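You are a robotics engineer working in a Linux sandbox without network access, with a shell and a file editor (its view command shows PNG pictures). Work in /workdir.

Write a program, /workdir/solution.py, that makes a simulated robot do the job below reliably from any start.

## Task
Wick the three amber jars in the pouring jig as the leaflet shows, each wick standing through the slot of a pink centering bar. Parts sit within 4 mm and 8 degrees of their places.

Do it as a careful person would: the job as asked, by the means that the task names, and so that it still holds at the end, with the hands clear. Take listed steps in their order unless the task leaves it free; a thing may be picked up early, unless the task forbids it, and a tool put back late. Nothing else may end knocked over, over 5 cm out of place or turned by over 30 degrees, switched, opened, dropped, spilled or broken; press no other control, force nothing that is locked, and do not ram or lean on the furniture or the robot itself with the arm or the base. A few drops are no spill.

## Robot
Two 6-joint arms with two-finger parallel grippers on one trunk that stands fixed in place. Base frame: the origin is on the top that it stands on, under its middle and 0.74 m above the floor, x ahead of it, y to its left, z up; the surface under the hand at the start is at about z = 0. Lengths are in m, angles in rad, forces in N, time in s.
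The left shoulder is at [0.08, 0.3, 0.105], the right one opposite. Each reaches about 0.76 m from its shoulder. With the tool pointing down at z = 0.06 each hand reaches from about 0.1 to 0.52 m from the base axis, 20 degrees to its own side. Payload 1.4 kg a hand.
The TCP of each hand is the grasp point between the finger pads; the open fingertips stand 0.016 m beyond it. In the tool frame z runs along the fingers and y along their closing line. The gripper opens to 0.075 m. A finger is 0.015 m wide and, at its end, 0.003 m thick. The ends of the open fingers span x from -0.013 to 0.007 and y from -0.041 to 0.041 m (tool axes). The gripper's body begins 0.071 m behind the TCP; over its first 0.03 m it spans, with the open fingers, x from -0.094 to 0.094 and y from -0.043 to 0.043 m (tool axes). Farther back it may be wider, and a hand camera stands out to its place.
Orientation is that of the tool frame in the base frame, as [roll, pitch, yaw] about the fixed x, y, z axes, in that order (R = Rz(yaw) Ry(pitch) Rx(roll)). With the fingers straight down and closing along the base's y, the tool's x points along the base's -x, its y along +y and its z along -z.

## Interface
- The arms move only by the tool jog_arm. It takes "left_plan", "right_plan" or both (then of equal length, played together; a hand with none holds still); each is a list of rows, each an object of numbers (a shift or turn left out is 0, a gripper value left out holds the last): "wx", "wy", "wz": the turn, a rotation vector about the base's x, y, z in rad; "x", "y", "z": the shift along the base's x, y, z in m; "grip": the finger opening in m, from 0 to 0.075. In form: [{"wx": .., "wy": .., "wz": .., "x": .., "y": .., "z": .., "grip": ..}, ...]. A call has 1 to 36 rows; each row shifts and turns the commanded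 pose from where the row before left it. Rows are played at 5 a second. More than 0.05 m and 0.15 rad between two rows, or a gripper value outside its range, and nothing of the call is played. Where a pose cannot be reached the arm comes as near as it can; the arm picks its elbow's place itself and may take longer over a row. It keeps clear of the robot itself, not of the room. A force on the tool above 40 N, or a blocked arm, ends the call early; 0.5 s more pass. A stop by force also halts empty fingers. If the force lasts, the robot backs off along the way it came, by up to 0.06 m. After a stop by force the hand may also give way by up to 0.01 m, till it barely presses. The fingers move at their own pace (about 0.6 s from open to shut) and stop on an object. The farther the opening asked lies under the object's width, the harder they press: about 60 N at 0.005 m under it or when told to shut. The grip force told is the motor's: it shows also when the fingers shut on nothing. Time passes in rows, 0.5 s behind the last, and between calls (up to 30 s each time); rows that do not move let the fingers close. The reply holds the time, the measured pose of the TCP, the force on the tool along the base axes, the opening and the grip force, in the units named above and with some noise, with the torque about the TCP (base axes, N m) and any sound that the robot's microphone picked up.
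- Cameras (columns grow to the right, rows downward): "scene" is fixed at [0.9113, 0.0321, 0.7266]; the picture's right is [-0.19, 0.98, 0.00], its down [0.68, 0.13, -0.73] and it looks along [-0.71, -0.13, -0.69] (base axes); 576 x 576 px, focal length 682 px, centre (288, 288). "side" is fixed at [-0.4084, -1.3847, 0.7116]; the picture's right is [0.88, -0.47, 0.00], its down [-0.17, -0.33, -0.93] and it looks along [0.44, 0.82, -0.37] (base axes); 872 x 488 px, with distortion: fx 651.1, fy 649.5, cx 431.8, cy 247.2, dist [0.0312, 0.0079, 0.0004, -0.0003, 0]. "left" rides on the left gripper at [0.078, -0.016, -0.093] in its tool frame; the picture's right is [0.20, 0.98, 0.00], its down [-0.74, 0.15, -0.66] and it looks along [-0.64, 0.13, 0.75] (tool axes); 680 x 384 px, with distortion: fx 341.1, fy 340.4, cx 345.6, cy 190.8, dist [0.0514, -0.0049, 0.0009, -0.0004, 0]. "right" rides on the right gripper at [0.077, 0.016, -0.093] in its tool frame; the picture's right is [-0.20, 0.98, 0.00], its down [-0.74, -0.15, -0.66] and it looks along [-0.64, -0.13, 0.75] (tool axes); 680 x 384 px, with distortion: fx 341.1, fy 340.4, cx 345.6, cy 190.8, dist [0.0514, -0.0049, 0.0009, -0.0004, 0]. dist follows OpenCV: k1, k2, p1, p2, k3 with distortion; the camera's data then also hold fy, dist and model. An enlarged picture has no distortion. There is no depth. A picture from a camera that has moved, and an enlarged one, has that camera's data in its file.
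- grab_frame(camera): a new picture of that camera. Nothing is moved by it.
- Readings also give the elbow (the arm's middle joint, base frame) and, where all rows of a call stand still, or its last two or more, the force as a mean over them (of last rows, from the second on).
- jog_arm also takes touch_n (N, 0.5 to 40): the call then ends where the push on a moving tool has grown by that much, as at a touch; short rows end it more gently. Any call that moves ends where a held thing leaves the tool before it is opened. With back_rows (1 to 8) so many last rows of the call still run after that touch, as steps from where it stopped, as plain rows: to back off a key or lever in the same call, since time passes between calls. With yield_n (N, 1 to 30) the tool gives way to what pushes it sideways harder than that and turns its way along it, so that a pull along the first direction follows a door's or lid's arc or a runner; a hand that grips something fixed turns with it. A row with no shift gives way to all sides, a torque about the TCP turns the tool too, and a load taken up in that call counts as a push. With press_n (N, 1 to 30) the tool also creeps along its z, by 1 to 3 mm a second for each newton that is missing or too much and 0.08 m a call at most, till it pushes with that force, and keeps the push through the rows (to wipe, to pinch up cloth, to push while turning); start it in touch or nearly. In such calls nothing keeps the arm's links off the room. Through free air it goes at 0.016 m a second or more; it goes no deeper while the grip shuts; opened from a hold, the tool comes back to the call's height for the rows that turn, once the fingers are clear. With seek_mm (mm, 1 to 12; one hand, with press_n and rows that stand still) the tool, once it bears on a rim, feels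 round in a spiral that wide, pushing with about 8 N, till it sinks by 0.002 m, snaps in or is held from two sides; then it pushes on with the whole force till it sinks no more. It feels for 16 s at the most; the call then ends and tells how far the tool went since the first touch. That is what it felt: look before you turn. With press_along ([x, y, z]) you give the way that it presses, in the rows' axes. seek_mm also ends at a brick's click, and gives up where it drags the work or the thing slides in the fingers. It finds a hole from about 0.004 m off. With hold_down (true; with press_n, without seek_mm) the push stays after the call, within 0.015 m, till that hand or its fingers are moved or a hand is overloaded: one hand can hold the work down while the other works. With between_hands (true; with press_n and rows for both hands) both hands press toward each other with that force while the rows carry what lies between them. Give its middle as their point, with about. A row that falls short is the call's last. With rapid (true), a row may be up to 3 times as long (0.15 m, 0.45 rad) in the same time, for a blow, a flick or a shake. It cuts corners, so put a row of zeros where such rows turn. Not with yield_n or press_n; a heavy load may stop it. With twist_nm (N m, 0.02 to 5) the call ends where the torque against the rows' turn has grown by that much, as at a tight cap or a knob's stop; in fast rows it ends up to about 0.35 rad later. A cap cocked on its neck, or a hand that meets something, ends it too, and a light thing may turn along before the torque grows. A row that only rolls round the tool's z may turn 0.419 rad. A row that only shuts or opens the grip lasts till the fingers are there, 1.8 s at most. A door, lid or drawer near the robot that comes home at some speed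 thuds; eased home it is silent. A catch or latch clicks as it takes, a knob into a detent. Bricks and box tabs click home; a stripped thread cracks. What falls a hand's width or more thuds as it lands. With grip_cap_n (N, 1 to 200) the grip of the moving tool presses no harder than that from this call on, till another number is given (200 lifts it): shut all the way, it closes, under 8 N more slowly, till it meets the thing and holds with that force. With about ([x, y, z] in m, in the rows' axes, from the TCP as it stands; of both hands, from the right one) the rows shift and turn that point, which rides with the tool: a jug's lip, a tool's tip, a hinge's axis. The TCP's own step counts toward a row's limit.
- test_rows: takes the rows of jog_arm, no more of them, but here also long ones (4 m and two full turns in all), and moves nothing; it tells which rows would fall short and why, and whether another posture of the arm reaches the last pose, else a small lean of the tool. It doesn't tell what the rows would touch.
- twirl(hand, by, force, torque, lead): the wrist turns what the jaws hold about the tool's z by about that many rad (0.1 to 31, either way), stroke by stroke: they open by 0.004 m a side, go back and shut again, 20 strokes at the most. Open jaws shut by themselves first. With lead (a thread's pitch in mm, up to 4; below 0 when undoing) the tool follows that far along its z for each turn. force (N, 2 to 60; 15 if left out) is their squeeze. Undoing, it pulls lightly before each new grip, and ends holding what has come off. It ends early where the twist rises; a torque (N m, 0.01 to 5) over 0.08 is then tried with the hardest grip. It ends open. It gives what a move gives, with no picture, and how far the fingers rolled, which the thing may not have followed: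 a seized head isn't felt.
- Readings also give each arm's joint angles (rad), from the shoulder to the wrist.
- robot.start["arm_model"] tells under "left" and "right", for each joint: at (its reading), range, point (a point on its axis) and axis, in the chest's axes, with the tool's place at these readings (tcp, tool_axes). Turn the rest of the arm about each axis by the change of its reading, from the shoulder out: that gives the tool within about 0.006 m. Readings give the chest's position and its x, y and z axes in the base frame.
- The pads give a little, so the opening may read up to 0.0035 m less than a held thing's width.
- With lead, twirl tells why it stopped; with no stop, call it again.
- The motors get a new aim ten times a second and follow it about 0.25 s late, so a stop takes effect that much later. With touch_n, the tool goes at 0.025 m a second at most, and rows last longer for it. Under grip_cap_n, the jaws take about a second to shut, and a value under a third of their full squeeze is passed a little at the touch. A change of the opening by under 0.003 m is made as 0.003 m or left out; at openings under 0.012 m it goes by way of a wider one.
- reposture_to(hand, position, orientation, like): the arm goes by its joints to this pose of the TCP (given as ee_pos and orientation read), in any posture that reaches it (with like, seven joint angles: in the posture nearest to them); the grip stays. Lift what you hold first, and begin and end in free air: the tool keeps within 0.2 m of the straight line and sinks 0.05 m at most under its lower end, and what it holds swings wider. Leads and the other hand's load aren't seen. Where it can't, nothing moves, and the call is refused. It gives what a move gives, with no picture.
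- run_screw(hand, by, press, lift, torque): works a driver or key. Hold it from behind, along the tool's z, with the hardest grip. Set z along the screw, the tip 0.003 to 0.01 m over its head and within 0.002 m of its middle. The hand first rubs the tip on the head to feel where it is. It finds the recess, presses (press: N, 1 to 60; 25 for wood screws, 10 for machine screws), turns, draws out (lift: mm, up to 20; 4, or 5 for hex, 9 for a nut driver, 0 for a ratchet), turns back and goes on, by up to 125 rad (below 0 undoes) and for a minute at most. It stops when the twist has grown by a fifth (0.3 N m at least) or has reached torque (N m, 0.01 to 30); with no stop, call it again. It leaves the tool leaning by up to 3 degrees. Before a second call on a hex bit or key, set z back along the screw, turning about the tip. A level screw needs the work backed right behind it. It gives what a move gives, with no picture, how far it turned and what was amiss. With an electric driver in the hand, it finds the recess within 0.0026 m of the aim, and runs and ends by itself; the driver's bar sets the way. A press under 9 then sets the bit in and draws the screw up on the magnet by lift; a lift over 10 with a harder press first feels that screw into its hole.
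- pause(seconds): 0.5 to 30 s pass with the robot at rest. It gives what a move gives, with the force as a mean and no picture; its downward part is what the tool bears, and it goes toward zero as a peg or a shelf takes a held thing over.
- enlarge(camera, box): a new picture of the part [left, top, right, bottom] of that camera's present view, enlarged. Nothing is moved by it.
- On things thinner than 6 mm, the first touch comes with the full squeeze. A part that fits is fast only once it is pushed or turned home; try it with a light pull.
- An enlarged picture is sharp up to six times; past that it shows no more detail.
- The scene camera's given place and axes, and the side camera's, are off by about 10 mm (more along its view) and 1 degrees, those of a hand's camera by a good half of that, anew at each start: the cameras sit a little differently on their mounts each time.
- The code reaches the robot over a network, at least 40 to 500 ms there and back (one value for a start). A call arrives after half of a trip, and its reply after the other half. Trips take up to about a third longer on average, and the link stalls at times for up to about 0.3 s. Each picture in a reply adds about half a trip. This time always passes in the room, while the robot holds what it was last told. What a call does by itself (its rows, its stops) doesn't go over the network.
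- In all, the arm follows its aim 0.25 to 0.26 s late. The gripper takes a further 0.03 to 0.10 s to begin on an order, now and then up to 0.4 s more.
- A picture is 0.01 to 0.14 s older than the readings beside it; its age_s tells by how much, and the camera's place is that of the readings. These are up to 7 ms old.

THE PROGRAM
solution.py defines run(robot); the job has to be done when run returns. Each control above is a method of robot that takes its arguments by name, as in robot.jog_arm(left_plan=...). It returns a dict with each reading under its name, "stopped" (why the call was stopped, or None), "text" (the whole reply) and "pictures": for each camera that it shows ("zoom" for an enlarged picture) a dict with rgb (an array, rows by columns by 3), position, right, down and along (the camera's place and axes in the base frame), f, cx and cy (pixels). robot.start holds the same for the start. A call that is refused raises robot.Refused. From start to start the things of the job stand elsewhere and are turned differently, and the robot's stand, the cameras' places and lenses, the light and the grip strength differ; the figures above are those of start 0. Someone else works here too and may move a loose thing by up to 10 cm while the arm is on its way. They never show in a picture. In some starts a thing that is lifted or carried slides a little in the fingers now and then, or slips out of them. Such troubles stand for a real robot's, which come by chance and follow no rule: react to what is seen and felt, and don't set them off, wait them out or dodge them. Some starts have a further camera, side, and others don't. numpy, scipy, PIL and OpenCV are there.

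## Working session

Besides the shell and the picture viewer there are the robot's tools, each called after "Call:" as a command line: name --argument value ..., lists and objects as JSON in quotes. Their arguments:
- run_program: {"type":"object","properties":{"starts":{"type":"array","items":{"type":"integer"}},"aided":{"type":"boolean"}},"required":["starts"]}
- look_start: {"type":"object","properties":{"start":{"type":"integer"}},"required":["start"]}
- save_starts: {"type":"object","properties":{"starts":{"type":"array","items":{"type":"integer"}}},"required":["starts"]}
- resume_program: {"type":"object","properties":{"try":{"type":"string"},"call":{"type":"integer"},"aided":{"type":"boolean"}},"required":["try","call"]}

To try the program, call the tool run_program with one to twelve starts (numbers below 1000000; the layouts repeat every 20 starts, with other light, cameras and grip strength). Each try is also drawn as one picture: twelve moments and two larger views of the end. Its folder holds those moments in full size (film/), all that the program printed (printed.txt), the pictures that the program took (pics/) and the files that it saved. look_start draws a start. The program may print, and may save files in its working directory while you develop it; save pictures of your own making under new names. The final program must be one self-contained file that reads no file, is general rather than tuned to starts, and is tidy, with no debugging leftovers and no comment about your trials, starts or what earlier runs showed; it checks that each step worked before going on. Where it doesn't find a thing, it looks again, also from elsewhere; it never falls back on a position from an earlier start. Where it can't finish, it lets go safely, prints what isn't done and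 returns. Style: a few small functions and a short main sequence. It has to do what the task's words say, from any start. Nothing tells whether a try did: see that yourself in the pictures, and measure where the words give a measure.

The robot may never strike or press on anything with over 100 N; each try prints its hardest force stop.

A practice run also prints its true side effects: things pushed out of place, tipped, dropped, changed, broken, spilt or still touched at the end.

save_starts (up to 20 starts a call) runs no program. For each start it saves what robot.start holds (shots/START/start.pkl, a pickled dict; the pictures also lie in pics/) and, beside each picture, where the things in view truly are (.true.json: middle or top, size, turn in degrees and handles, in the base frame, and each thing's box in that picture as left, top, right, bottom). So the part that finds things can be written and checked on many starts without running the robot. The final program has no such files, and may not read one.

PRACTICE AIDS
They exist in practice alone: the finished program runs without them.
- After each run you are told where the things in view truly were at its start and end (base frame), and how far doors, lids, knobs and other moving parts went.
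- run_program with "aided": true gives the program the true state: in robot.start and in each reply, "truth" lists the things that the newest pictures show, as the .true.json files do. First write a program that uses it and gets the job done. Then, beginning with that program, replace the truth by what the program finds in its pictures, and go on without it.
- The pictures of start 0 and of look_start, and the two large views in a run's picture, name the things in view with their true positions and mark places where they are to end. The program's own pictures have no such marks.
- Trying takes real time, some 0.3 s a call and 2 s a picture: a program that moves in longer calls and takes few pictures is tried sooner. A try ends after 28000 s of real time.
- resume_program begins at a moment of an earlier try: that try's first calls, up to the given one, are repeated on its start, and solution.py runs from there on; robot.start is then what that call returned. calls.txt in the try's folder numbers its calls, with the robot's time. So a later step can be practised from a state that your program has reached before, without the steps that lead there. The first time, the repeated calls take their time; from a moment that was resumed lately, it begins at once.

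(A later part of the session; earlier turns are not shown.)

```bash
cd /workdir; cat src/e_arm.py src/f_kinds.py src/g_finding.py
```

```text
# ---------------------------------------------------------------- arms

OPEN, TOUCH = 0.075, 6.5
TIPS = np.array([0, 0, 0.013])


class Trouble(Exception):
    """A step did not work out."""


def camera_pose(picture):
    axes = np.column_stack([picture['right'], picture['down'], picture['along']])
    return pose(picture['position'], Rotation.from_matrix(axes).as_matrix())


def clearance(parts, obstacles, enough=0.03):
    """About the least distance between any of the parts and any obstacle or the table."""
    least = enough
    placed = [(other.shape, other.T) for other in obstacles]
    middles = np.array([apply(T, shape.middle) for shape, T in placed]).reshape(-1, 3)
    radii = np.array([shape.radius for shape, _ in placed])
    for part in parts:
        here = part.T
        least = min(least, apply(here, part.shape.cloud)[:, 2].min())
        for i in np.flatnonzero(norm(middles - apply(here, part.shape.middle), axis=1) - radii - part.shape.radius < least):
            shape, T = placed[i]
            between = inv(T) @ here
            least = min(least, shape.distance(apply(between, part.shape.cloud)).min(),
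                        part.shape.distance(apply(inv(between), shape.cloud)).min())
    return least


def rows_between(start, end, stride, swing):
    shift, turn = end[:3, 3] - start[:3, 3], rotvec(end[:3, :3] @ start[:3, :3].T)
    count = int(max(norm(shift) / stride, norm(turn) / swing)) + 1
    return [dict(zip(('x', 'y', 'z', 'wx', 'wy', 'wz'), (np.r_[shift, turn] / count).tolist())) for _ in range(count)]


class Arm:
    """One arm, moved by true tool poses in the jig's world."""

    def __init__(self, cell, side, start):
        self.cell, self.side, self.sign = cell, side, 1 if side == 'left' else -1
        self.chain, self.q, self.load = Chain(start, side), None, None
        self.read(start)
        self.lens = start['pictures'][side]
        self.mount = inv(self.reading) @ camera_pose(self.lens)
        self.shoulder = Body(pose(self.chain.points[0] * (X + Y)), SHOULDER)

    def read(self, reply):
        value = lambda name: reply[f'{self.side}_{name}']
        self.reading = pose(value('ee_pos'), Rotation.from_euler('xyz', value('orientation')).as_matrix())
        self.gap, self.force = value('finger_gap'), np.array(value('contact_force'))
        q = self.chain.solve(self.reading, self.chain.frames, np.array(value('joint angles'))[JOINTS])[0][0]
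        self.chain.forget(0 if self.q is None else norm(q - self.q))
        self.q = q
        self.renew()

    def renew(self):
        T, cov, _ = self.chain.predict(self.q)
        self.hand = Body(T, cov=cov)
        if self.load:
            self.load.parent = self.hand

    def learn(self):
        self.chain.learn(self.q, self.hand)
        self.renew()

    def parts(self, hand, gap):
        """Two fingers, palm and camera of the hand."""
        fingers = [Body(pose(side * gap / 2 * Y), shape, parent=hand) for side, shape in FINGERS.items()]
        return fingers + [Body(np.eye(4), PALM, parent=hand), Body(self.mount, CAMERA, parent=hand)]

    def links(self, q):
        """Upper arm and forearm at these joint angles."""
        _, (points,), (axes,) = self.chain.true_frames(q[None])
        lines = [(points[i], unit(points[i + 1] - points[i])) for i in (1, 2)]
        return [Body(pose(at, np.column_stack([np.cross(axes[1], way), axes[1], way])), LINK) for at, way in lines]

    def bearing(self, point):
        return np.arctan2(*(point - self.chain.points[0])[1::-1])

    def reachable(self, T):
        """The pose, leaned outward no more than it takes to reach it."""
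        axis = rot(self.bearing(T[:3, 3]) * Z) @ -Y
        poses = [pose(T[:3, 3], rot(axis * lean * DEG) @ T[:3, :3]) for lean in range(0, 60, 3)]
        margin = self.chain.solve(poses)[1]
        return poses[np.argmax(np.minimum(margin, 4 * DEG))]

    def lookout(self, x, y, heading, pitch, z=0.19):
        """A pose to look from; y and the heading (degrees) count toward the arm's own side."""
        place = np.array([x, self.sign * y, z])
        roll = np.clip(self.sign * heading * DEG - self.bearing(place), -95 * DEG, 95 * DEG)
        return self.reachable(pose(place, tool_down(self.bearing(place) + roll, pitch * DEG)))

    def jog(self, rows):
        """Plays rows; returns why they were stopped, if they were."""
        for first in range(0, len(rows), 36):
            reply = self.cell.robot.jog_arm(**{self.side + '_plan': rows[first:first + 36]})
            for arm in self.cell.arms:
                arm.read(reply)
            if self.load and (not self.holds(self.load.grasp) or 'left the tool' in (reply['stopped'] or '')):
                lost, self.load = self.load, None
                self.cell.forget(lost)
                raise Trouble(f'a {lost.kind.name} slipped out of the fingers')
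            if reply['stopped']:
                return reply['stopped']

    def rows(self, path, stride, swing=0.12):
        """The rows that lead through a path of joint angles."""
        poses = [self.reading, *self.chain.frames(path)[0]]
        return [row for a, b in zip(poses, poses[1:]) for row in rows_between(a, b, stride, swing)]

    def may_go(self, T, nearer):
        """Whether the arm gets to the pose, and by so much nearer, without meeting the robot itself."""
        way = min(((body.T - T)[:3, 3] * (X + Y) for body in [self.cell.trunk] + [arm.shoulder for arm in self.cell.arms]), key=norm)
        if norm(way) > 0.2:
            return True
        q = self.chain.solve(shifted(T, nearer * unit(way)))[0][0]
        rows = self.rows(np.linspace(self.q, q, 9)[1:], 1, 4)
        return 'meet' not in self.cell.robot.test_rows(**{self.side + '_plan': rows})['text']

    def step(self, T, stride=0.008):
        """A short straight move."""
        q, margin = self.chain.solve(T, near=self.q)
        if margin[0] < -2 * DEG:
            raise Trouble(f'the {self.side} arm cannot reach its aim')
        return self.jog(self.rows(q, stride))

    def settle(self, T, within=0.6 * MM, tries=5):
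        """Corrects what the soft joints fell short by."""
        for _ in range(tries):
            miss = to_twist(inv(T) @ self.hand.T)
            if norm(miss[:3]) < within and norm(miss[3:]) < 15 * within:
                break
            if self.step(T):
                raise Trouble(f'the {self.side} arm was stopped')

    def advance(self, T, stride=0.005):
        """Goes straight to T in short steps and stops where something holds it back; returns how far short it is."""
        start, lag = self.hand.T, 0
        way, along = to_twist(inv(start) @ T), unit((T - start)[:3, 3])
        count = int(norm(way[:3]) / stride) + 1
        short = lambda aim: (aim - self.hand.T)[:3, 3] @ along
        for k in range(1, count + 4):
            aim = start @ from_twist(way * min(1, k / count))
            stopped = self.step(aim)
            lag += short(aim)
            if stopped or -self.force @ along > TOUCH or lag > 0.012 or k >= count and short(T) < 0.6 * MM:
                break
        return short(T)

    def grip(self, gap):
        if gap == 0 or abs(gap - self.gap) > 0.002:
            self.jog([{'grip': float(gap)}, {'x': 0.0}])

    def holds(self, grasp):
        return max(grasp.width - 0.005, 0.1 * MM) < self.gap < grasp.width + 0.003

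    def room(self, T, gap, obstacles, load=None):
        hand = Body(T)
        carried = [Body(load.local, load.shape, parent=hand)] if load else []
        return clearance(self.parts(hand, gap) + carried, obstacles)

    def route(self, goal, height):
        """Joint angles along a way up to the height, across, and down to the goal."""
        legs = []
        for T in (self.hand.T, goal):
            rises = np.linspace(0, max(height - T[2, 3], 0), int(max(height - T[2, 3], 0) / 0.02) + 2)[1:]
            legs.append(self.chain.solve([self.reachable(shifted(T, rise * Z)) for rise in rises])[0])
        count = int(np.abs(legs[1][-1] - legs[0][-1]).max() / 0.07) + 2
        return np.vstack([legs[0][:-1], np.linspace(legs[0][-1], legs[1][-1], count), legs[1][-2::-1],
                          self.chain.solve(goal)[0]])

    def travel(self, goal, lowest=0.0):
        """Goes to the goal by the lowest way that keeps clear of everything known."""
        self.cell.aim = goal
        if self.chain.solve(goal)[1][0] < -2 * DEG:
            raise Trouble(f'the {self.side} arm cannot reach its aim')
        obstacles = self.cell.obstacles(self, [self.load])
        room = lambda T: self.room(T, self.gap, obstacles, self.load)
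        ends = [(T[:3, 3], room(T)) for T in (self.hand.T, goal)]
        best = None
        for height in np.arange(max(lowest, min(self.hand.T[2, 3], goal[2, 3])), 0.33, 0.025):
            path = self.route(goal, height)
            poses = self.chain.true_frames(path)[0]
            lack = max(min(0.018, *(gap + 0.3 * norm(T[:3, 3] - at) - MM for at, gap in ends)) - room(T) for T in poses)
            if best is None or lack < best[0] - MM:
                best = lack, path
            if lack <= 0:
                break
        if best[0] > 0.012:
            raise Trouble(f'the {self.side} arm finds no free way')
        if self.jog(self.rows(best[1], 0.025)):
            raise Trouble(f'the {self.side} arm was stopped on its way')


# ---------------------------------------------------------------- the parts

def probes(inner, outer):
    """Points that should (+1) and should not (-1) show a thing's colour, its origin first."""
    return np.array([(*p, 1) for p in [(0, 0, 0), *inner]] + [(*p, -1) for p in outer]) * (MM, MM, MM, 1)


def turned(degrees):
    return pose(R=rot(np.array(degrees) * DEG))


Take = namedtuple('Take', 'cost T gap')


class Grasp:
    """The tool's pose in a part's frame, from where the fingertips touch it (mm), turned and then pitched.

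    The fingers may come in askew by one of the slack angles: shutting, they turn the part square.
    Set down on the board, the grasp's frame is turned by `down`; from there the part settles by itself.
    """

    def __init__(self, touch, pitch, width, cost, turn=(0, 0, 0), slack=((0, 0, 0),), down=(0, 0, 0)):
        frame = pose(np.array(touch) * MM) @ turned(turn)
        tool = pose(R=tool_down(0, pitch * DEG)) @ pose(-TIPS)
        self.T, self.down, self.width = frame @ tool, (turned(down) @ inv(frame))[:3, :3], width * MM
        self.takes = [Take(cost + (norm(skew) / 10) ** 2 + tight, frame @ turned(skew) @ tool,
                           min(OPEN, (width + spare + 0.3 * norm(skew)) * MM))
                      for skew in slack for tight, spare in ((0, 18), (1.5, 9))]


class Kind:
    """One sort of part: how it looks, rests, is gripped and goes into its place.

    seat: its height over the board when in place. entry: how far above that it first meets the work.
    `grasps` take it to its place; `helpers` only serve to set it down in a handier way.
    """

    def __init__(self, name, shape, probes, rests, turns, seat, entry, grasps, helpers):
        self.name, self.shape, self.probes = name, shape, probes
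        self.rests = [turned(turn)[:3, :3] for turn in rests]
        self.turns = [turned(360 * i / turns * Z) for i in range(turns)]
        self.ups = [rest[2] @ turn[:3, :3] for rest in self.rests for turn in self.turns] + [-Z]
        self.seat, self.entry, self.grasps, self.helpers = seat * MM, entry * MM, grasps, helpers

    def settled(self, R):
        """The nearest way of resting on a level surface."""
        up = max(self.ups, key=lambda up: up @ R[2])
        return R @ rot(unit(np.cross(up, R[2])) * np.arccos(min(1, up @ R[2])))

    def resting(self, R, spot, ground):
        """The pose in which it meets the ground, let down over a spot."""
        points = self.shape.cloud @ R.T + spot * (X + Y)
        return pose((*spot[:2], np.max(ground(points) - points[:, 2])), R)


ROLLS, TWISTS = box(range(-21, 22, 7), (0,), (0,)), box((0,), (0,), (-14, 0, 14))
SKEWS = box(range(-35, 36, 7), (0,), (-20, 0, 20))
JARS = Kind('jar', JAR, probes(ring(23, -24, 6) + ring(23, 24, 6), ring(42, 0, 6)),
            rests=[(0, 0, 0), (0, 90, 0)], turns=24, seat=36, entry=16,
            grasps=[Grasp((0, 0, 4), pitch, 56, abs(pitch - 10) / 30) for pitch in (0, 10, 20, 30, 45)],
            helpers=[Grasp((0, 0, 0), pitch, 56, 1 + abs(lean) / 12, down=(0, lean, 0))
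                     for pitch, lean in ((45, 0), (55, 0), (-45, 0), (-55, -8), (105, 90), (-75, -90), (135, 90), (-135, -90))])
WICKS = Kind('wick', WICK, probes([(0, 0, z) for z in (-32, -20, -10, 10, 20, 32, 42)], ring(16, 10, 4) + 2 * box((0,), (0,), (-62, 62))),
             rests=[(0, 0, 0), (0, 96, 0), (93, 0, 0)], turns=2, seat=57, entry=56,
             grasps=[Grasp((0, 0, 29), pitch, 1.8, abs(pitch - 12) / 15, (0, 0, 90)) for pitch in (10, 15, 20, 25, 35, 45, 55)],
             helpers=[Grasp((0, 0, 0), pitch, width, 1, (0, 0, turn), TWISTS) for width, turn in ((12.7, 0), (1.8, 90)) for pitch in (60, -56)]
             + [Grasp((np.sign(pitch) * deep, 0, -18), pitch, width, 8, (0, 0, turn), TWISTS, (0, np.sign(pitch) * 95, 0))
                for deep, width, turn in ((3, 12.7, 0), (0, 1.8, 90)) for pitch in (110, -80)])
BARS = Kind('bar', BAR, probes(box((-33, -17, 17, 33), (-8, 8), (2,)), box((-25, 25), (-24, 24), (0,)) + box((-50, 50), (0,), (0,))),
            rests=[(0, 0, 0), (90, 0, 0), (180, 0, 0)], turns=2, seat=69, entry=42,
            grasps=[Grasp((0, 0, z), pitch, 24, abs(pitch - 10) / 30 + max(z, 0), slack=ROLLS)
                    for pitch in (-10, 0, 10, 20) for z in (-1.5, 1.5)],
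            helpers=[Grasp((x, 0, 1), pitch, 24, 2 + abs(x) / 10, slack=SKEWS) for x in (0, 25, -25) for pitch in (0, 20, 38)]
            + [Grasp((x, side * 3, z), pitch, width, abs(pitch) / 30 + abs(x) / 10, (-side * 90, 0, 0), SKEWS, (-side * 52, 0, 0))
               for x, z, width, pitches in ((0, 0, 16, (-15, 0, 15, 30, 42)), (-22, 0, 16, (-15, 0, 15, 30, 42)),
                                            (21, 0, 16, (-10, 0, 10)), (32, 2.5, 11, (-10, 0, 10)))
               for pitch in pitches for side in (1, -1)]
            + [Grasp((x, 0, 1), pitch, 24, 2, (180, 0, 0), ROLLS, (0, lean, 0)) for x, pitch, lean in ((27, -36, -106), (-27, 40, 106))])
KINDS = JARS, WICKS, BARS


class Thing(Body):
    """A jar, wick or bar; `level` tells that it rests on one flat surface, `sure` that its top is known."""

    def __init__(self, kind, T, level):
        super().__init__(T, kind.shape)
        self.kind, self.level, self.grasp, self.sure, self.seatings = kind, level, None, kind is not JARS, 0
        self.loosen(5)

    @property
    def upright(self):
        return self.T[2, 2] > 0.75

    def loosen(self, mm):
        """Expects it to rest within about so many millimetres of where it was."""
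        T = pose(self.T[:3, 3], self.kind.settled(self.T[:3, :3])) if self.level else self.T
        spin = 0.1 if self.kind is JARS and (abs(T[2, 2]) > 0.5 or not self.level) else 3 * mm
        if self.level:
            cov = reframed(spread((mm, mm, 0.7), (0.7, 0.7, spin)), pose(R=T[:3, :3].T))
        else:
            cov = spread(mm, (2 * mm, 2 * mm, spin))
        self.parent = None
        self.expect(T, cov)

    def grip(self, hand, local, mm):
        """Expects it between the pads, where it may have slid and swung."""
        self.parent, self.level = hand, False
        self.expect(local, reframed(spread((mm, 0.3, mm), (0.6, 1.2 * mm, 0.6)), inv(local) @ pose(TIPS / 2)))


# ---------------------------------------------------------------- finding things

SPOTS = np.array([(x, y, 0) for x in np.arange(0.06, 0.58, 0.005) for y in np.arange(-0.5, 0.5, 0.005)])
BELIEF = 0.28
HEADINGS = [rot(angle * DEG * Z) for angle in range(0, 360, 12)]


def votes(colour, points, views, others):
    """How well the points have the colour, as a mean over the views that see them."""
    total, count = np.zeros(len(points)), np.zeros(len(points))
    for view in views:
        seen = np.flatnonzero(view.sees(points, others))
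        if len(seen):
            pixels, depth = view.project(points[seen])
            reach = 0.002 * view.focal[0] / np.median(depth)
            rgb, pixels = view.patch(pixels, 3 * reach + 4)
            fit = cv2.dilate(colour_map(rgb, colour), np.ones((2 * round(reach) + 1,) * 2))
            total[seen] += cv2.GaussianBlur(fit, (0, 0), reach / 2)[tuple(pixels.round().astype(int).T[::-1])]
            count[seen] += 1
    return total / (count + 0.3)


def guesses(colour, probes, middles, rest, views, others, count):
    """The likeliest poses by colour alone. A probe is a point and +1 or -1: whether it should have the colour."""
    middles = middles[votes(colour, middles + rest @ probes[0, :3], views, others) > 0.2]
    points = middles[:, None, None] + np.array([probes[:, :3] @ (turn @ rest).T for turn in HEADINGS])
    cells, which = np.unique((points.reshape(-1, 3) / 0.002).round().astype(int) @ [1 << 24, 1 << 12, 1],
                             return_index=True, return_inverse=True)[1:]
    fits = votes(colour, points.reshape(-1, 3)[cells], views, others)[which].reshape(points.shape[:3])
    scores, found = fits ** (2 - probes[:, 3]) @ probes[:, 3] / np.sum(probes[:, 3] > 0), []
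    while len(found) < count and scores.max(initial=0) > 0.2:
        i, k = np.unravel_index(scores.argmax(), scores.shape)
        found.append((scores[i, k], pose(middles[i], HEADINGS[k] @ rest)))
        scores[norm(middles - middles[i], axis=1) < 0.025] = 0
    return found


def find_jig(view):
    """How well the jig agrees with this one view, and its pose by that view."""
    spots = probes(box((44, -44, 128, -128), (0, 34, -34), (0,)) + box(POCKETS, (36, -36), (0,)),
                   box(range(-120, 121, 60), (65, -65), (-11,)) + box((155, -155), (25, -25), (-11,)))
    best = 0, None
    for _, T in guesses('wood', spots, SPOTS[::3] + JIG_TOP * Z, np.eye(3), [view], [], 4):
        jig = Body(T @ pose((BOARD_TOP - JIG_TOP) * Z, rot(np.pi * (T[0, 1] < 0) * Z)), JIG, spread(np.array([8, 8, 15]), 3.5))
        search(jig, [(view, jig)], [], [10, 7, 5, 3, 2])
        jig.prior = jig.local
        refine([jig], [(view, jig), (view, Body(np.eye(4), BOARD, parent=jig))], [jig], [6, 3, 2, 1])
        score, share = agreement([(view, jig)], [])
        best = max(best, (score * min(1, 1.5 * share), jig.T), key=lambda entry: entry[0])
    return best


def best_views(thing, views, others, count=4):
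    """The views that show most of the thing, largest."""
    points = apply(thing.T, thing.shape.cloud)
    worth = [view.sees(points, others, thing).mean() ** 2 * np.sqrt(view.focal[0] / view.project(points)[1].mean())
             for view in views]
    return [views[i] for i in np.argsort(worth)[::-1][:count] if worth[i] > 0.15 * max(worth) + 1]


def fit_loosely(thing, views, others):
    """Fits a thing that may be some millimetres off; returns how well it then agrees."""
    pairs = [(view, thing) for view in best_views(thing, views, others)]
    search(thing, pairs, others, [5, 4, 3, 2, 1.5])
    thing.loosen(3)
    refine([thing], pairs, others, [3, 2, 1.5])
    return agreement(pairs, others, 3)[0]


def absent(thing, views, others):
    """Whether some view looks at where the thing was, and none shows its colour there."""
    points = apply(thing.T, thing.kind.probes[thing.kind.probes[:, 3] > 0, :3])
    others = [other for other in others if other is not thing]
    shown = [votes(thing.shape.colour, points, [view], others).mean() for view in views if view.sees(points, others).mean() > 0.8]
    return max(shown, default=1) < 0.15


def candidates(cell, kind, T):
    """What a hint may stand for: colour does not tell every heading, nor whether it leans on the board's edge."""
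    angles = (0, 180) if abs(T[2, 2]) < 0.5 else (0, 60, 120) if kind is WICKS else (0,)
    around = np.array(ring(0.02 + np.abs(kind.shape.cloud[:, :2]).max(), 0))
    heights = cell.ground(T[:3, 3] + around)
    downhill = unit((heights.max() - heights) @ around)
    for R in (rot(angle * DEG * Z) @ T[:3, :3] for angle in angles):
        for height in np.unique(heights[heights < JIG_TOP] if heights.min() < JIG_TOP else heights):
            yield Thing(kind, kind.resting(R, T[:3, 3], lambda points: height), True)
        for tilt in (11, 22) if np.ptp(heights) and kind is not WICKS else ():
            yield Thing(kind, kind.resting(rot(np.cross(Z, downhill) * tilt * DEG) @ R, T[:3, 3], cell.ground), False)


def plausibility(cell, thing):
    """Favours things that stand upright and level, and that neither float nor sink in."""
    points = apply(thing.T, thing.shape.cloud)
    off = points[:, 2].min() - cell.ground(thing.T[None, :3, 3] if thing.level else points).min()
    return 0.03 * thing.level - 0.05 * (not thing.upright) - 25 * max(0, abs(off) - 0.002)


def identify(cell, kind, hints, views):
    """The thing that fits best near the hinted poses, after its score."""
    return max(((fit_loosely(thing, views, cell.solids()) + plausibility(cell, thing), thing)
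                for T in hints for thing in candidates(cell, kind, T)), key=lambda entry: entry[0])


def find_in_places(cell, kind, views):
    """Adds the things of a kind that stand in their places and are not known yet."""
    for place in cell.places(kind):
        if len(cell.all(kind)) < 3 and {thing.kind for thing in cell.at(place)} == set(KINDS[:KINDS.index(kind)]):
            thing = Thing(kind, place, True)
            if fit_loosely(thing, views, cell.solids()) > BELIEF + 0.05:
                cell.things.append(thing)


def find(cell, kind, views, spots):
    """Adds the loose things of a kind that the views show at the spots and that are not known yet."""
    free = lambda T: all(other.shape.distance(apply(inv(other.T), T[:3, 3])) > 0.004 for other in cell.things)
    missing, ground, hints, found = 3 - len(cell.all(kind)), cell.ground(spots), [], []
    for rest, height in itertools.product(kind.rests, np.unique(ground)) if missing else []:
        middles = spots[ground == height] + (height - (kind.shape.cloud @ rest[2]).min()) * Z
        hints += guesses(kind.shape.colour, kind.probes, middles, rest, views, cell.solids(), 5)
    hints.sort(key=lambda hint: -hint[0])
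    for _ in range(missing + 3):
        hints = [hint for hint in hints if free(hint[1])]
        if not hints or sum(worth > 1.2 * hints[0][0] for worth, _ in found) >= missing:
            break
        near = [norm((T - hints[0][1])[:2, 3]) < 0.025 for _, T in hints]
        poses = {round(T[2, 2], 1): T for (vote, T), here in zip(hints[::-1], near[::-1]) if here and vote > 0.7 * hints[0][0]}
        score, thing = identify(cell, kind, poses.values(), views)
        thing.sure |= thing.upright and not cell.doubted
        if score > BELIEF and free(thing.T):
            cell.things.append(thing)
            found.append((score * hints[0][0] * (3 if thing.upright else 2) * 0.7 ** cell.doubts(thing), thing))
        hints = [hint for hint, here in zip(hints, near) if not here]
    for _, thing in sorted(found, key=lambda entry: -entry[0])[missing:]:
        cell.things.remove(thing)


def find_all(cell, views, spots):
    for kind in KINDS:
        find_in_places(cell, kind, views)
        find(cell, kind, views, spots)
```

```bash
cd /workdir; cat src/h_cell.py src/i_planning.py
```

```text
# ---------------------------------------------------------------- the workplace

def zoom_box(lens, T, points):
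    """A box round the points in the picture of a camera at this pose; None if they are out of it."""
    local = apply(inv(T), points)
    flat = local[:, :2] / np.maximum(local[:, 2:], 1e-3)
    flat = flat * (1 + lens.get('dist', [0])[0] * np.minimum(np.sum(flat ** 2, 1, keepdims=True), 2))
    pixels, size = flat * lens['f'] + (lens['cx'], lens['cy']), np.array(lens['rgb'].shape[1::-1])
    middle = (pixels.min(0) + pixels.max(0)) / 2
    half = size / 2 * np.clip(np.max((np.ptp(pixels, axis=0) + 16) / size), 1 / 5, 1)
    if np.all((middle > 0) & (middle < size)):
        middle = np.clip(middle, half, size - half)
        return [round(edge) for edge in np.r_[middle - half, middle + half]]


class Cell:
    """The robot, and what it knows of the things before it. The jig fixes the frame."""

    def __init__(self, robot):
        self.robot, self.jig, self.surveys = robot, None, 0
        self.things, self.doubted, self.shunned = [], [], []
        self.arms = [Arm(self, side, robot.start) for side in ('left', 'right')]
        self.cameras, self.aim = list(self.arms), np.eye(4)
        self.lens = robot.start['pictures']['scene']
        self.scene = Body(camera_pose(self.lens), cov=spread(12, 1))
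        self.trunk = Body(np.eye(4), TRUNK)
        self.fixed, self.leaflet = [self.trunk], []

    def all(self, kind):
        return [thing for thing in self.things if thing.kind is kind]

    def solids(self):
        return self.fixed + self.things

    def ground(self, points):
        """The height of the table, the board or the jig at these points."""
        return np.max([np.where(body.shape.distance(apply(inv(body.T), points * (X + Y) + (top - MM) * Z)) < 0, top, 0)
                       for body, top in ((self.board, BOARD_TOP), (self.jig, JIG_TOP))], 0)

    def places(self, kind):
        return [self.jig.T @ pose((x * MM, 0, kind.seat)) for x in POCKETS]

    def at(self, place):
        """The things that stand in or over the same pocket."""
        return [thing for thing in self.things if thing.parent is None and norm((thing.T - place)[:2, 3]) < 0.02]

    def over(self, place):
        """The things that reach over the pocket with any part."""
        return [thing for thing in self.things if norm((apply(thing.T, thing.shape.cloud) - place[:3, 3])[:, :2], axis=1).min() < 0.03]

    def forget(self, thing):
        self.things.remove(thing)
        self.doubted.append(thing.T[:3, 3])

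    def doubts(self, thing):
        """How often a thing was given up at this spot."""
        return sum(norm((spot - thing.T[:3, 3])[:2]) < 0.015 for spot in self.doubted)

    def robot_parts(self, arms):
        return [part for arm in arms for part in arm.parts(arm.hand, arm.gap) + arm.links(arm.q) + [arm.shoulder]]

    def obstacles(self, arm, but):
        others = self.robot_parts([other for other in self.arms if other is not arm])
        return [body for body in self.solids() if body not in but] + self.leaflet + others + [arm.shoulder]

    def view(self, arm=None, focus=None):
        """A new picture from an arm's camera or the scene's; with a focus, enlarged round those points if they show."""
        name, lens, parent, mount = (arm.side, arm.lens, arm.hand, arm.mount) if arm else \
            ('scene', self.lens, self.scene, np.eye(4))
        blockers = self.robot_parts([other for other in self.arms if other is not arm])
        blockers += arm.parts(arm.hand, arm.gap)[:3] if arm else []
        if focus is None:
            return View(self.robot.grab_frame(camera=name)['pictures'][name], mount, parent=parent, blockers=blockers)
        box = zoom_box(lens, parent.T @ mount, focus)
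        if box and View(lens, mount, parent=parent, blockers=blockers).sees(focus, self.leaflet).mean() > 0.2:
            return View(self.robot.enlarge(camera=name, box=box)['pictures']['zoom'], mount, parent=parent, blockers=blockers)

    def calibrate(self, arm):
        """Finds where the arm's camera sits, from the fingers in its pictures."""
        mount, pairs = Body(arm.mount, cov=spread(np.array([4.5, 4.5, 9]), 0.4)), []
        for gap in (0.03, OPEN):
            arm.grip(gap)
            view = View(self.robot.grab_frame(camera=arm.side)['pictures'][arm.side], np.eye(4), parent=mount)
            pairs += [(view, finger) for finger in arm.parts(None, arm.gap)[:2]]
        search(mount, pairs, [], [5, 4, 3, 2, 1.5, 1, 1])
        refine([mount], pairs, [], [2, 1, 1])
        arm.mount = mount.T

    def anchor(self, view):
        """Looks for the jig in a view; the first to show it fixes the frame. The scene camera is used once it has shown it."""
        score, T = find_jig(view)
        if score < 0.42:
            return False
        first = not self.jig
        if first:
            self.jig = Body(pose((*T[:2, 3], BOARD_TOP), rot(np.arctan2(T[1, 0], T[0, 0]) * Z)), JIG)
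            self.board, self.leaflet = Body(self.jig.T, BOARD), [Body(self.jig.T, LEAFLET)]
            self.fixed += [self.jig, self.board]
        if view.parent is self.scene:
            self.scene.local = self.jig.T @ inv(T) @ self.scene.T
            self.scene.prior = self.scene.prior if first else self.scene.local
            refine([self.scene], [(view, self.jig), (view, self.board)], self.solids(), [2, 1])
            self.scene.expect(self.scene.T, self.scene.doubt + spread(0.2, 0.02))
            self.cameras.append(None)
        return True

    def overview(self):
        """The scene camera's view in a list, which is empty while that camera cannot be set right."""
        view = self.view()
        return [view] if None in self.cameras or self.anchor(view) else []

    def fix(self, view):
        """Corrects the pose of the view's camera by the jig and the board; tells whether they were seen."""
        body, pairs, best = view.parent, [(view, self.jig), (view, self.board)], (0.2, None, None)
        for spans in ([], [5, 3, 2], [12, 9, 7, 5, 3, 2]):
            body.local = body.prior
            search(body, pairs[:1], self.solids(), spans)
            refine([body], pairs, self.solids(), [5, 3, 2, 1])
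            score, share = agreement(pairs[:1], self.solids())
            if score > best[0] + 0.02 and share > 0.15 and body.surprise() < 40:
                best = score, body.local, body.doubt
            if best[0] > 0.5:
                break
        body.local, body.doubt = (body.prior, body.cov) if best[1] is None else best[1:]
        return best[1] is not None

    def station(self, arm):
        """Where an idle arm waits, its camera looking at the jig from a little before its line."""
        return arm.lookout(self.jig.T[0, 3] + 0.15, arm.sign * self.jig.T[1, 3] + 0.28, -80, 35, 0.17)

    def outlooks(self, arm):
        """Poses from which the arm's camera sees the jig and the table round it; others at each survey."""
        x, y, swing = self.jig.T[0, 3], arm.sign * self.jig.T[1, 3], (0, 1, -1)[self.surveys % 3]
        return [arm.lookout(x - 0.06, y + 0.05, -15 + 25 * swing, 0, 0.18),
                arm.lookout(x + 0.15, y + 0.1, -125, 5 - 15 * swing, 0.18),
                arm.lookout(0.21 + 0.03 * swing, 0.15, 25 + 20 * swing, 0),
                arm.lookout(0.22 - 0.04 * swing, 0.43, -90, 0), self.station(arm)]

    def start(self):
        """Raises the arms, calibrates their cameras and finds the jig."""
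        first = View(self.lens, np.eye(4), parent=self.scene, blockers=self.robot_parts(self.arms))
        for arm in self.arms:
            arm.travel(arm.lookout(0.24, 0.24, -80, 15, 0.21), 0.2)
        for arm in self.arms:
            self.calibrate(arm)
        found = self.anchor(self.view()) or self.anchor(first)
        for x, y, heading in ((0.3, 0.42, -60), (0.15, 0.5, 20), (0.2, 0.17, -30)):
            if not found:
                for arm in self.arms:
                    arm.travel(arm.lookout(x, y, heading, 10, 0.21), 0.2)
                found = any(self.anchor(self.view(arm)) for arm in (None, *self.arms))
        if not found:
            raise Trouble('the jig is not to be seen')

    def survey(self):
        """Looks over the table with every camera."""
        views, unfixed = [], []
        for arm in self.arms:
            for T in self.outlooks(arm):
                arm.travel(arm.reachable(T), 0.17)
                views.append(self.view(arm))
                if self.fix(views[-1]):
                    arm.learn()
                else:
                    unfixed.append((views[-1], arm, arm.q))
        for view, arm, q in unfixed:
            view.parent.local = arm.chain.predict(q)[0]
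        self.surveys += 1
        return views + self.overview()

    def park(self, arm):
        """Sends the arm to its station, unless it is there; returns the views that this gave."""
        if norm((arm.hand.T - self.station(arm))[:3, 3]) < 0.02:
            return []
        arm.travel(self.station(arm), 0.15)
        arm.grip(OPEN)
        return [self.refresh(arm)]

    def refresh(self, arm):
        """Checks the arm's pose against the jig; returns the view."""
        view = self.view(arm)
        if self.fix(view):
            arm.learn()
            view.parent = arm.hand
        return view

    def zooms(self, focus):
        """Enlarged views of the points from each camera that has them in sight."""
        return [view for view in (self.view(camera, focus) for camera in self.cameras) if view]

    def close_views(self, things):
        return self.zooms(np.vstack([apply(thing.T, 1.35 * thing.shape.cloud) for thing in things]))

    def look(self, arm, things):
        """Fits the cameras and the things to close pictures; returns how well each thing agrees."""
        views = self.close_views(things)
        own = {thing: [(view, thing) for view in views] for thing in things}
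        for thing in things:
            seek(thing, own[thing], self.solids(), 8)
        eyes = [other.hand for other in self.arms] + [self.scene]
        refine(eyes + things, list(itertools.product(views, things + [self.jig, self.board])), self.solids(), [3, 2, 1.5, 1])
        scores = [agreement(own[thing], self.solids())[0] for thing in things]
        if min(scores) > BELIEF:
            arm.chain.learn(arm.q, arm.hand)
        self.scene.local = self.scene.prior
        for other in self.arms:
            other.renew()
        return scores


# ---------------------------------------------------------------- planning

BACK, HOVER, RELEASE = 0.045, 0.009, 0.011
Move = namedtuple('Move', 'cost arm thing grasp take goal entry')
NO_MOVE = Move(np.inf, *[None] * 6)


def backed(T, distance=BACK):
    return T @ pose(-distance * Z)


def easiest(cell, arm, takes, rise, but):
    """Of tool poses the one that the arm takes best, also drawn back and raised: its cost and index."""
    costs, poses, gaps = map(np.array, zip(*takes))
    ways = np.array([poses, poses @ backed(np.eye(4)), pose(rise * Z) @ poses])
    q, margin = arm.chain.solve(ways)
    margin, reach = margin.reshape(3, -1).min(0), norm(poses[:, :2, 3] - arm.chain.points[0, :2], axis=1)
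    costs = costs + 0.15 * q[:len(poses), 5] ** 2 + 3 * reach ** 2 + np.maximum(0, 2 - margin / (6 * DEG)) ** 2
    for failed in cell.shunned:
        costs += 5 * np.all(np.abs(ways - failed) < (0.2, 0.2, 0.2, 0.012), axis=(2, 3)).any(0)
    best, obstacles = (np.inf, 0), cell.obstacles(arm, but)
    for i in np.argsort(costs):
        if margin[i] > 2 * DEG and costs[i] < best[0] and arm.room(poses[i], gaps[i], []) > MM:
            room = min(arm.room(T, gaps[i], obstacles + arm.links(q[i])[:1]) for T in ways[:, i])
            room = min(room, arm.room(shifted(ways[1, i], 0.07 * Z), gaps[i], obstacles) - 0.004)
            cost = costs[i] + max(0, 2 - room / 0.006) ** 2
            if room > MM and cost < best[0] and arm.may_go(poses[i], 0):
                best = min(best, (cost + 6 * (not arm.may_go(poses[i], 0.004)), i))
    return best


def taking(cell, arm, thing, grasp, place):
    """The easiest way to take the thing by this grasp where it lies so, in the thing's frame."""
    takes = [take._replace(T=turn @ take.T) for take in grasp.takes for turn in thing.kind.turns]
    cost, i = easiest(cell, arm, [take._replace(T=place @ take.T) for take in takes], 0.02, [thing, *cell.at(place)])
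    return takes[i]._replace(cost=cost)


def leaving(cell, arm, grasp, goals, entry, but):
    """The cost of bringing a part to the easiest of the goals (each after its own cost), and that goal."""
    cost, i = easiest(cell, arm, [Take(cost, goal @ grasp.T, grasp.width + RELEASE) for cost, goal in goals], entry + HOVER, but)
    return cost, goals[i][1]


def direct_moves(cell, kind, things, places):
    """For each thing and each place the easiest move between them."""
    table = [[NO_MOVE for _ in places] for _ in things]
    for arm, grasp in itertools.product(cell.arms, kind.grasps):
        takes = [taking(cell, arm, thing, grasp, thing.T) for thing in things]
        goals = [leaving(cell, arm, grasp, [(0, place @ turn) for turn in kind.turns], kind.entry, cell.at(place)) for place in places]
        for (row, thing, take), (k, (cost, goal)) in itertools.product(zip(table, things, takes), enumerate(goals)):
            if take.cost + cost < row[k].cost:
                row[k] = Move(take.cost + cost, arm, thing, grasp, take, goal, kind.entry)
    return table


def righting(cell, thing, place):
    """What it would cost to stand the thing upright from this pose."""
    return min(20, *(taking(cell, arm, thing, grasp, place).cost for arm in cell.arms for grasp in thing.kind.helpers if grasp.down[2, 2] > 0.9))


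def free_spots(cell, thing, radius):
    """Spots on the board before the jig with room for this radius, each after a cost for what lies near."""
    spots = apply(cell.jig.T, np.array(box(range(-200, 201, 50), (105, 150), (0,))) * MM)
    others = np.vstack([apply(other.T, other.shape.cloud) for other in cell.things if other is not thing] + [-X])
    rooms = norm(spots[:, None, :2] - others[:, :2], axis=2).min(1) - radius
    return [(max(0, 3 - rooms[i] / 0.012) ** 2, spots[i]) for i in np.argsort(-rooms) if rooms[i] >= min(0.012, rooms.max())]


def setting_down(cell, arm, thing, grasp):
    """The cost of setting the thing on a free spot, and the pose to leave it in."""
    standing = thing.kind.settled(grasp.down)[2, 2] > 0.5
    goals = [(cost, thing.kind.resting(R @ grasp.down, spot, cell.ground))
             for cost, spot in free_spots(cell, thing, norm(thing.shape.cloud @ grasp.down[:2].T, axis=1).max())
             for R in HEADINGS[::2 if standing else 4]]
    if not standing:
        goals = [(cost + righting(cell, thing, goal), goal) for cost, goal in goals[:64] if goal[0, 2] < 0.3]
    return leaving(cell, arm, grasp, goals, 0, [thing])


def relay(cell, thing):
    """A move that sets the thing on a free spot, where it is easier to take."""
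    best = NO_MOVE
    for grasp, arm in itertools.product(thing.kind.grasps + thing.kind.helpers, cell.arms):
        take = taking(cell, arm, thing, grasp, thing.T)
        if take.cost < best.cost:
            cost, goal = setting_down(cell, arm, thing, grasp)
            if take.cost + cost < best.cost:
                best = Move(take.cost + cost, arm, thing, grasp, take, goal, 0)
    return best


def cheapest(moves):
    return min(moves, key=lambda move: move.cost, default=NO_MOVE)


def next_move(cell, kind, things, places):
    """The next move toward filling the places with the things; what lies in a place's way goes first."""
    for place in places:
        blocking = [thing for other in KINDS[KINDS.index(kind):] for thing in cell.over(place) if thing.kind is other]
        if blocking:
            if len(blocking) > 1 or blocking[0].kind is not kind:
                return relay(cell, blocking[-1])
            things, places = blocking, [place]
            break
    table = direct_moves(cell, kind, things, places)
    pairings = [[row[k] for row, k in zip(table, order)] for order in itertools.permutations(range(len(places)))]
    move = cheapest(min(pairings, key=lambda moves: sum(min(move.cost, 30) for move in moves)))
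    return move if move.cost < 20 else cheapest([move._replace(cost=move.cost - 15)] + [relay(cell, thing) for thing in things])


def plan(cell, kind, things, places):
    """The next move; where none of the things can be taken, one that clears a neighbour away."""
    if not things:
        raise Trouble(f'a {kind.name} is not to be seen')
    move = next_move(cell, kind, things, places)
    if np.isinf(move.cost):
        loose = [other for other in cell.things if other not in things and cell.ground(other.T[None, :3, 3]) < JIG_TOP]
        move = cheapest(relay(cell, other) for other in loose if min(norm(other.T[:2, 3] - thing.T[:2, 3]) for thing in things) < 0.09)
    if np.isinf(move.cost):
        raise Trouble(f'no {kind.name} can be taken where it lies')
    return move
```

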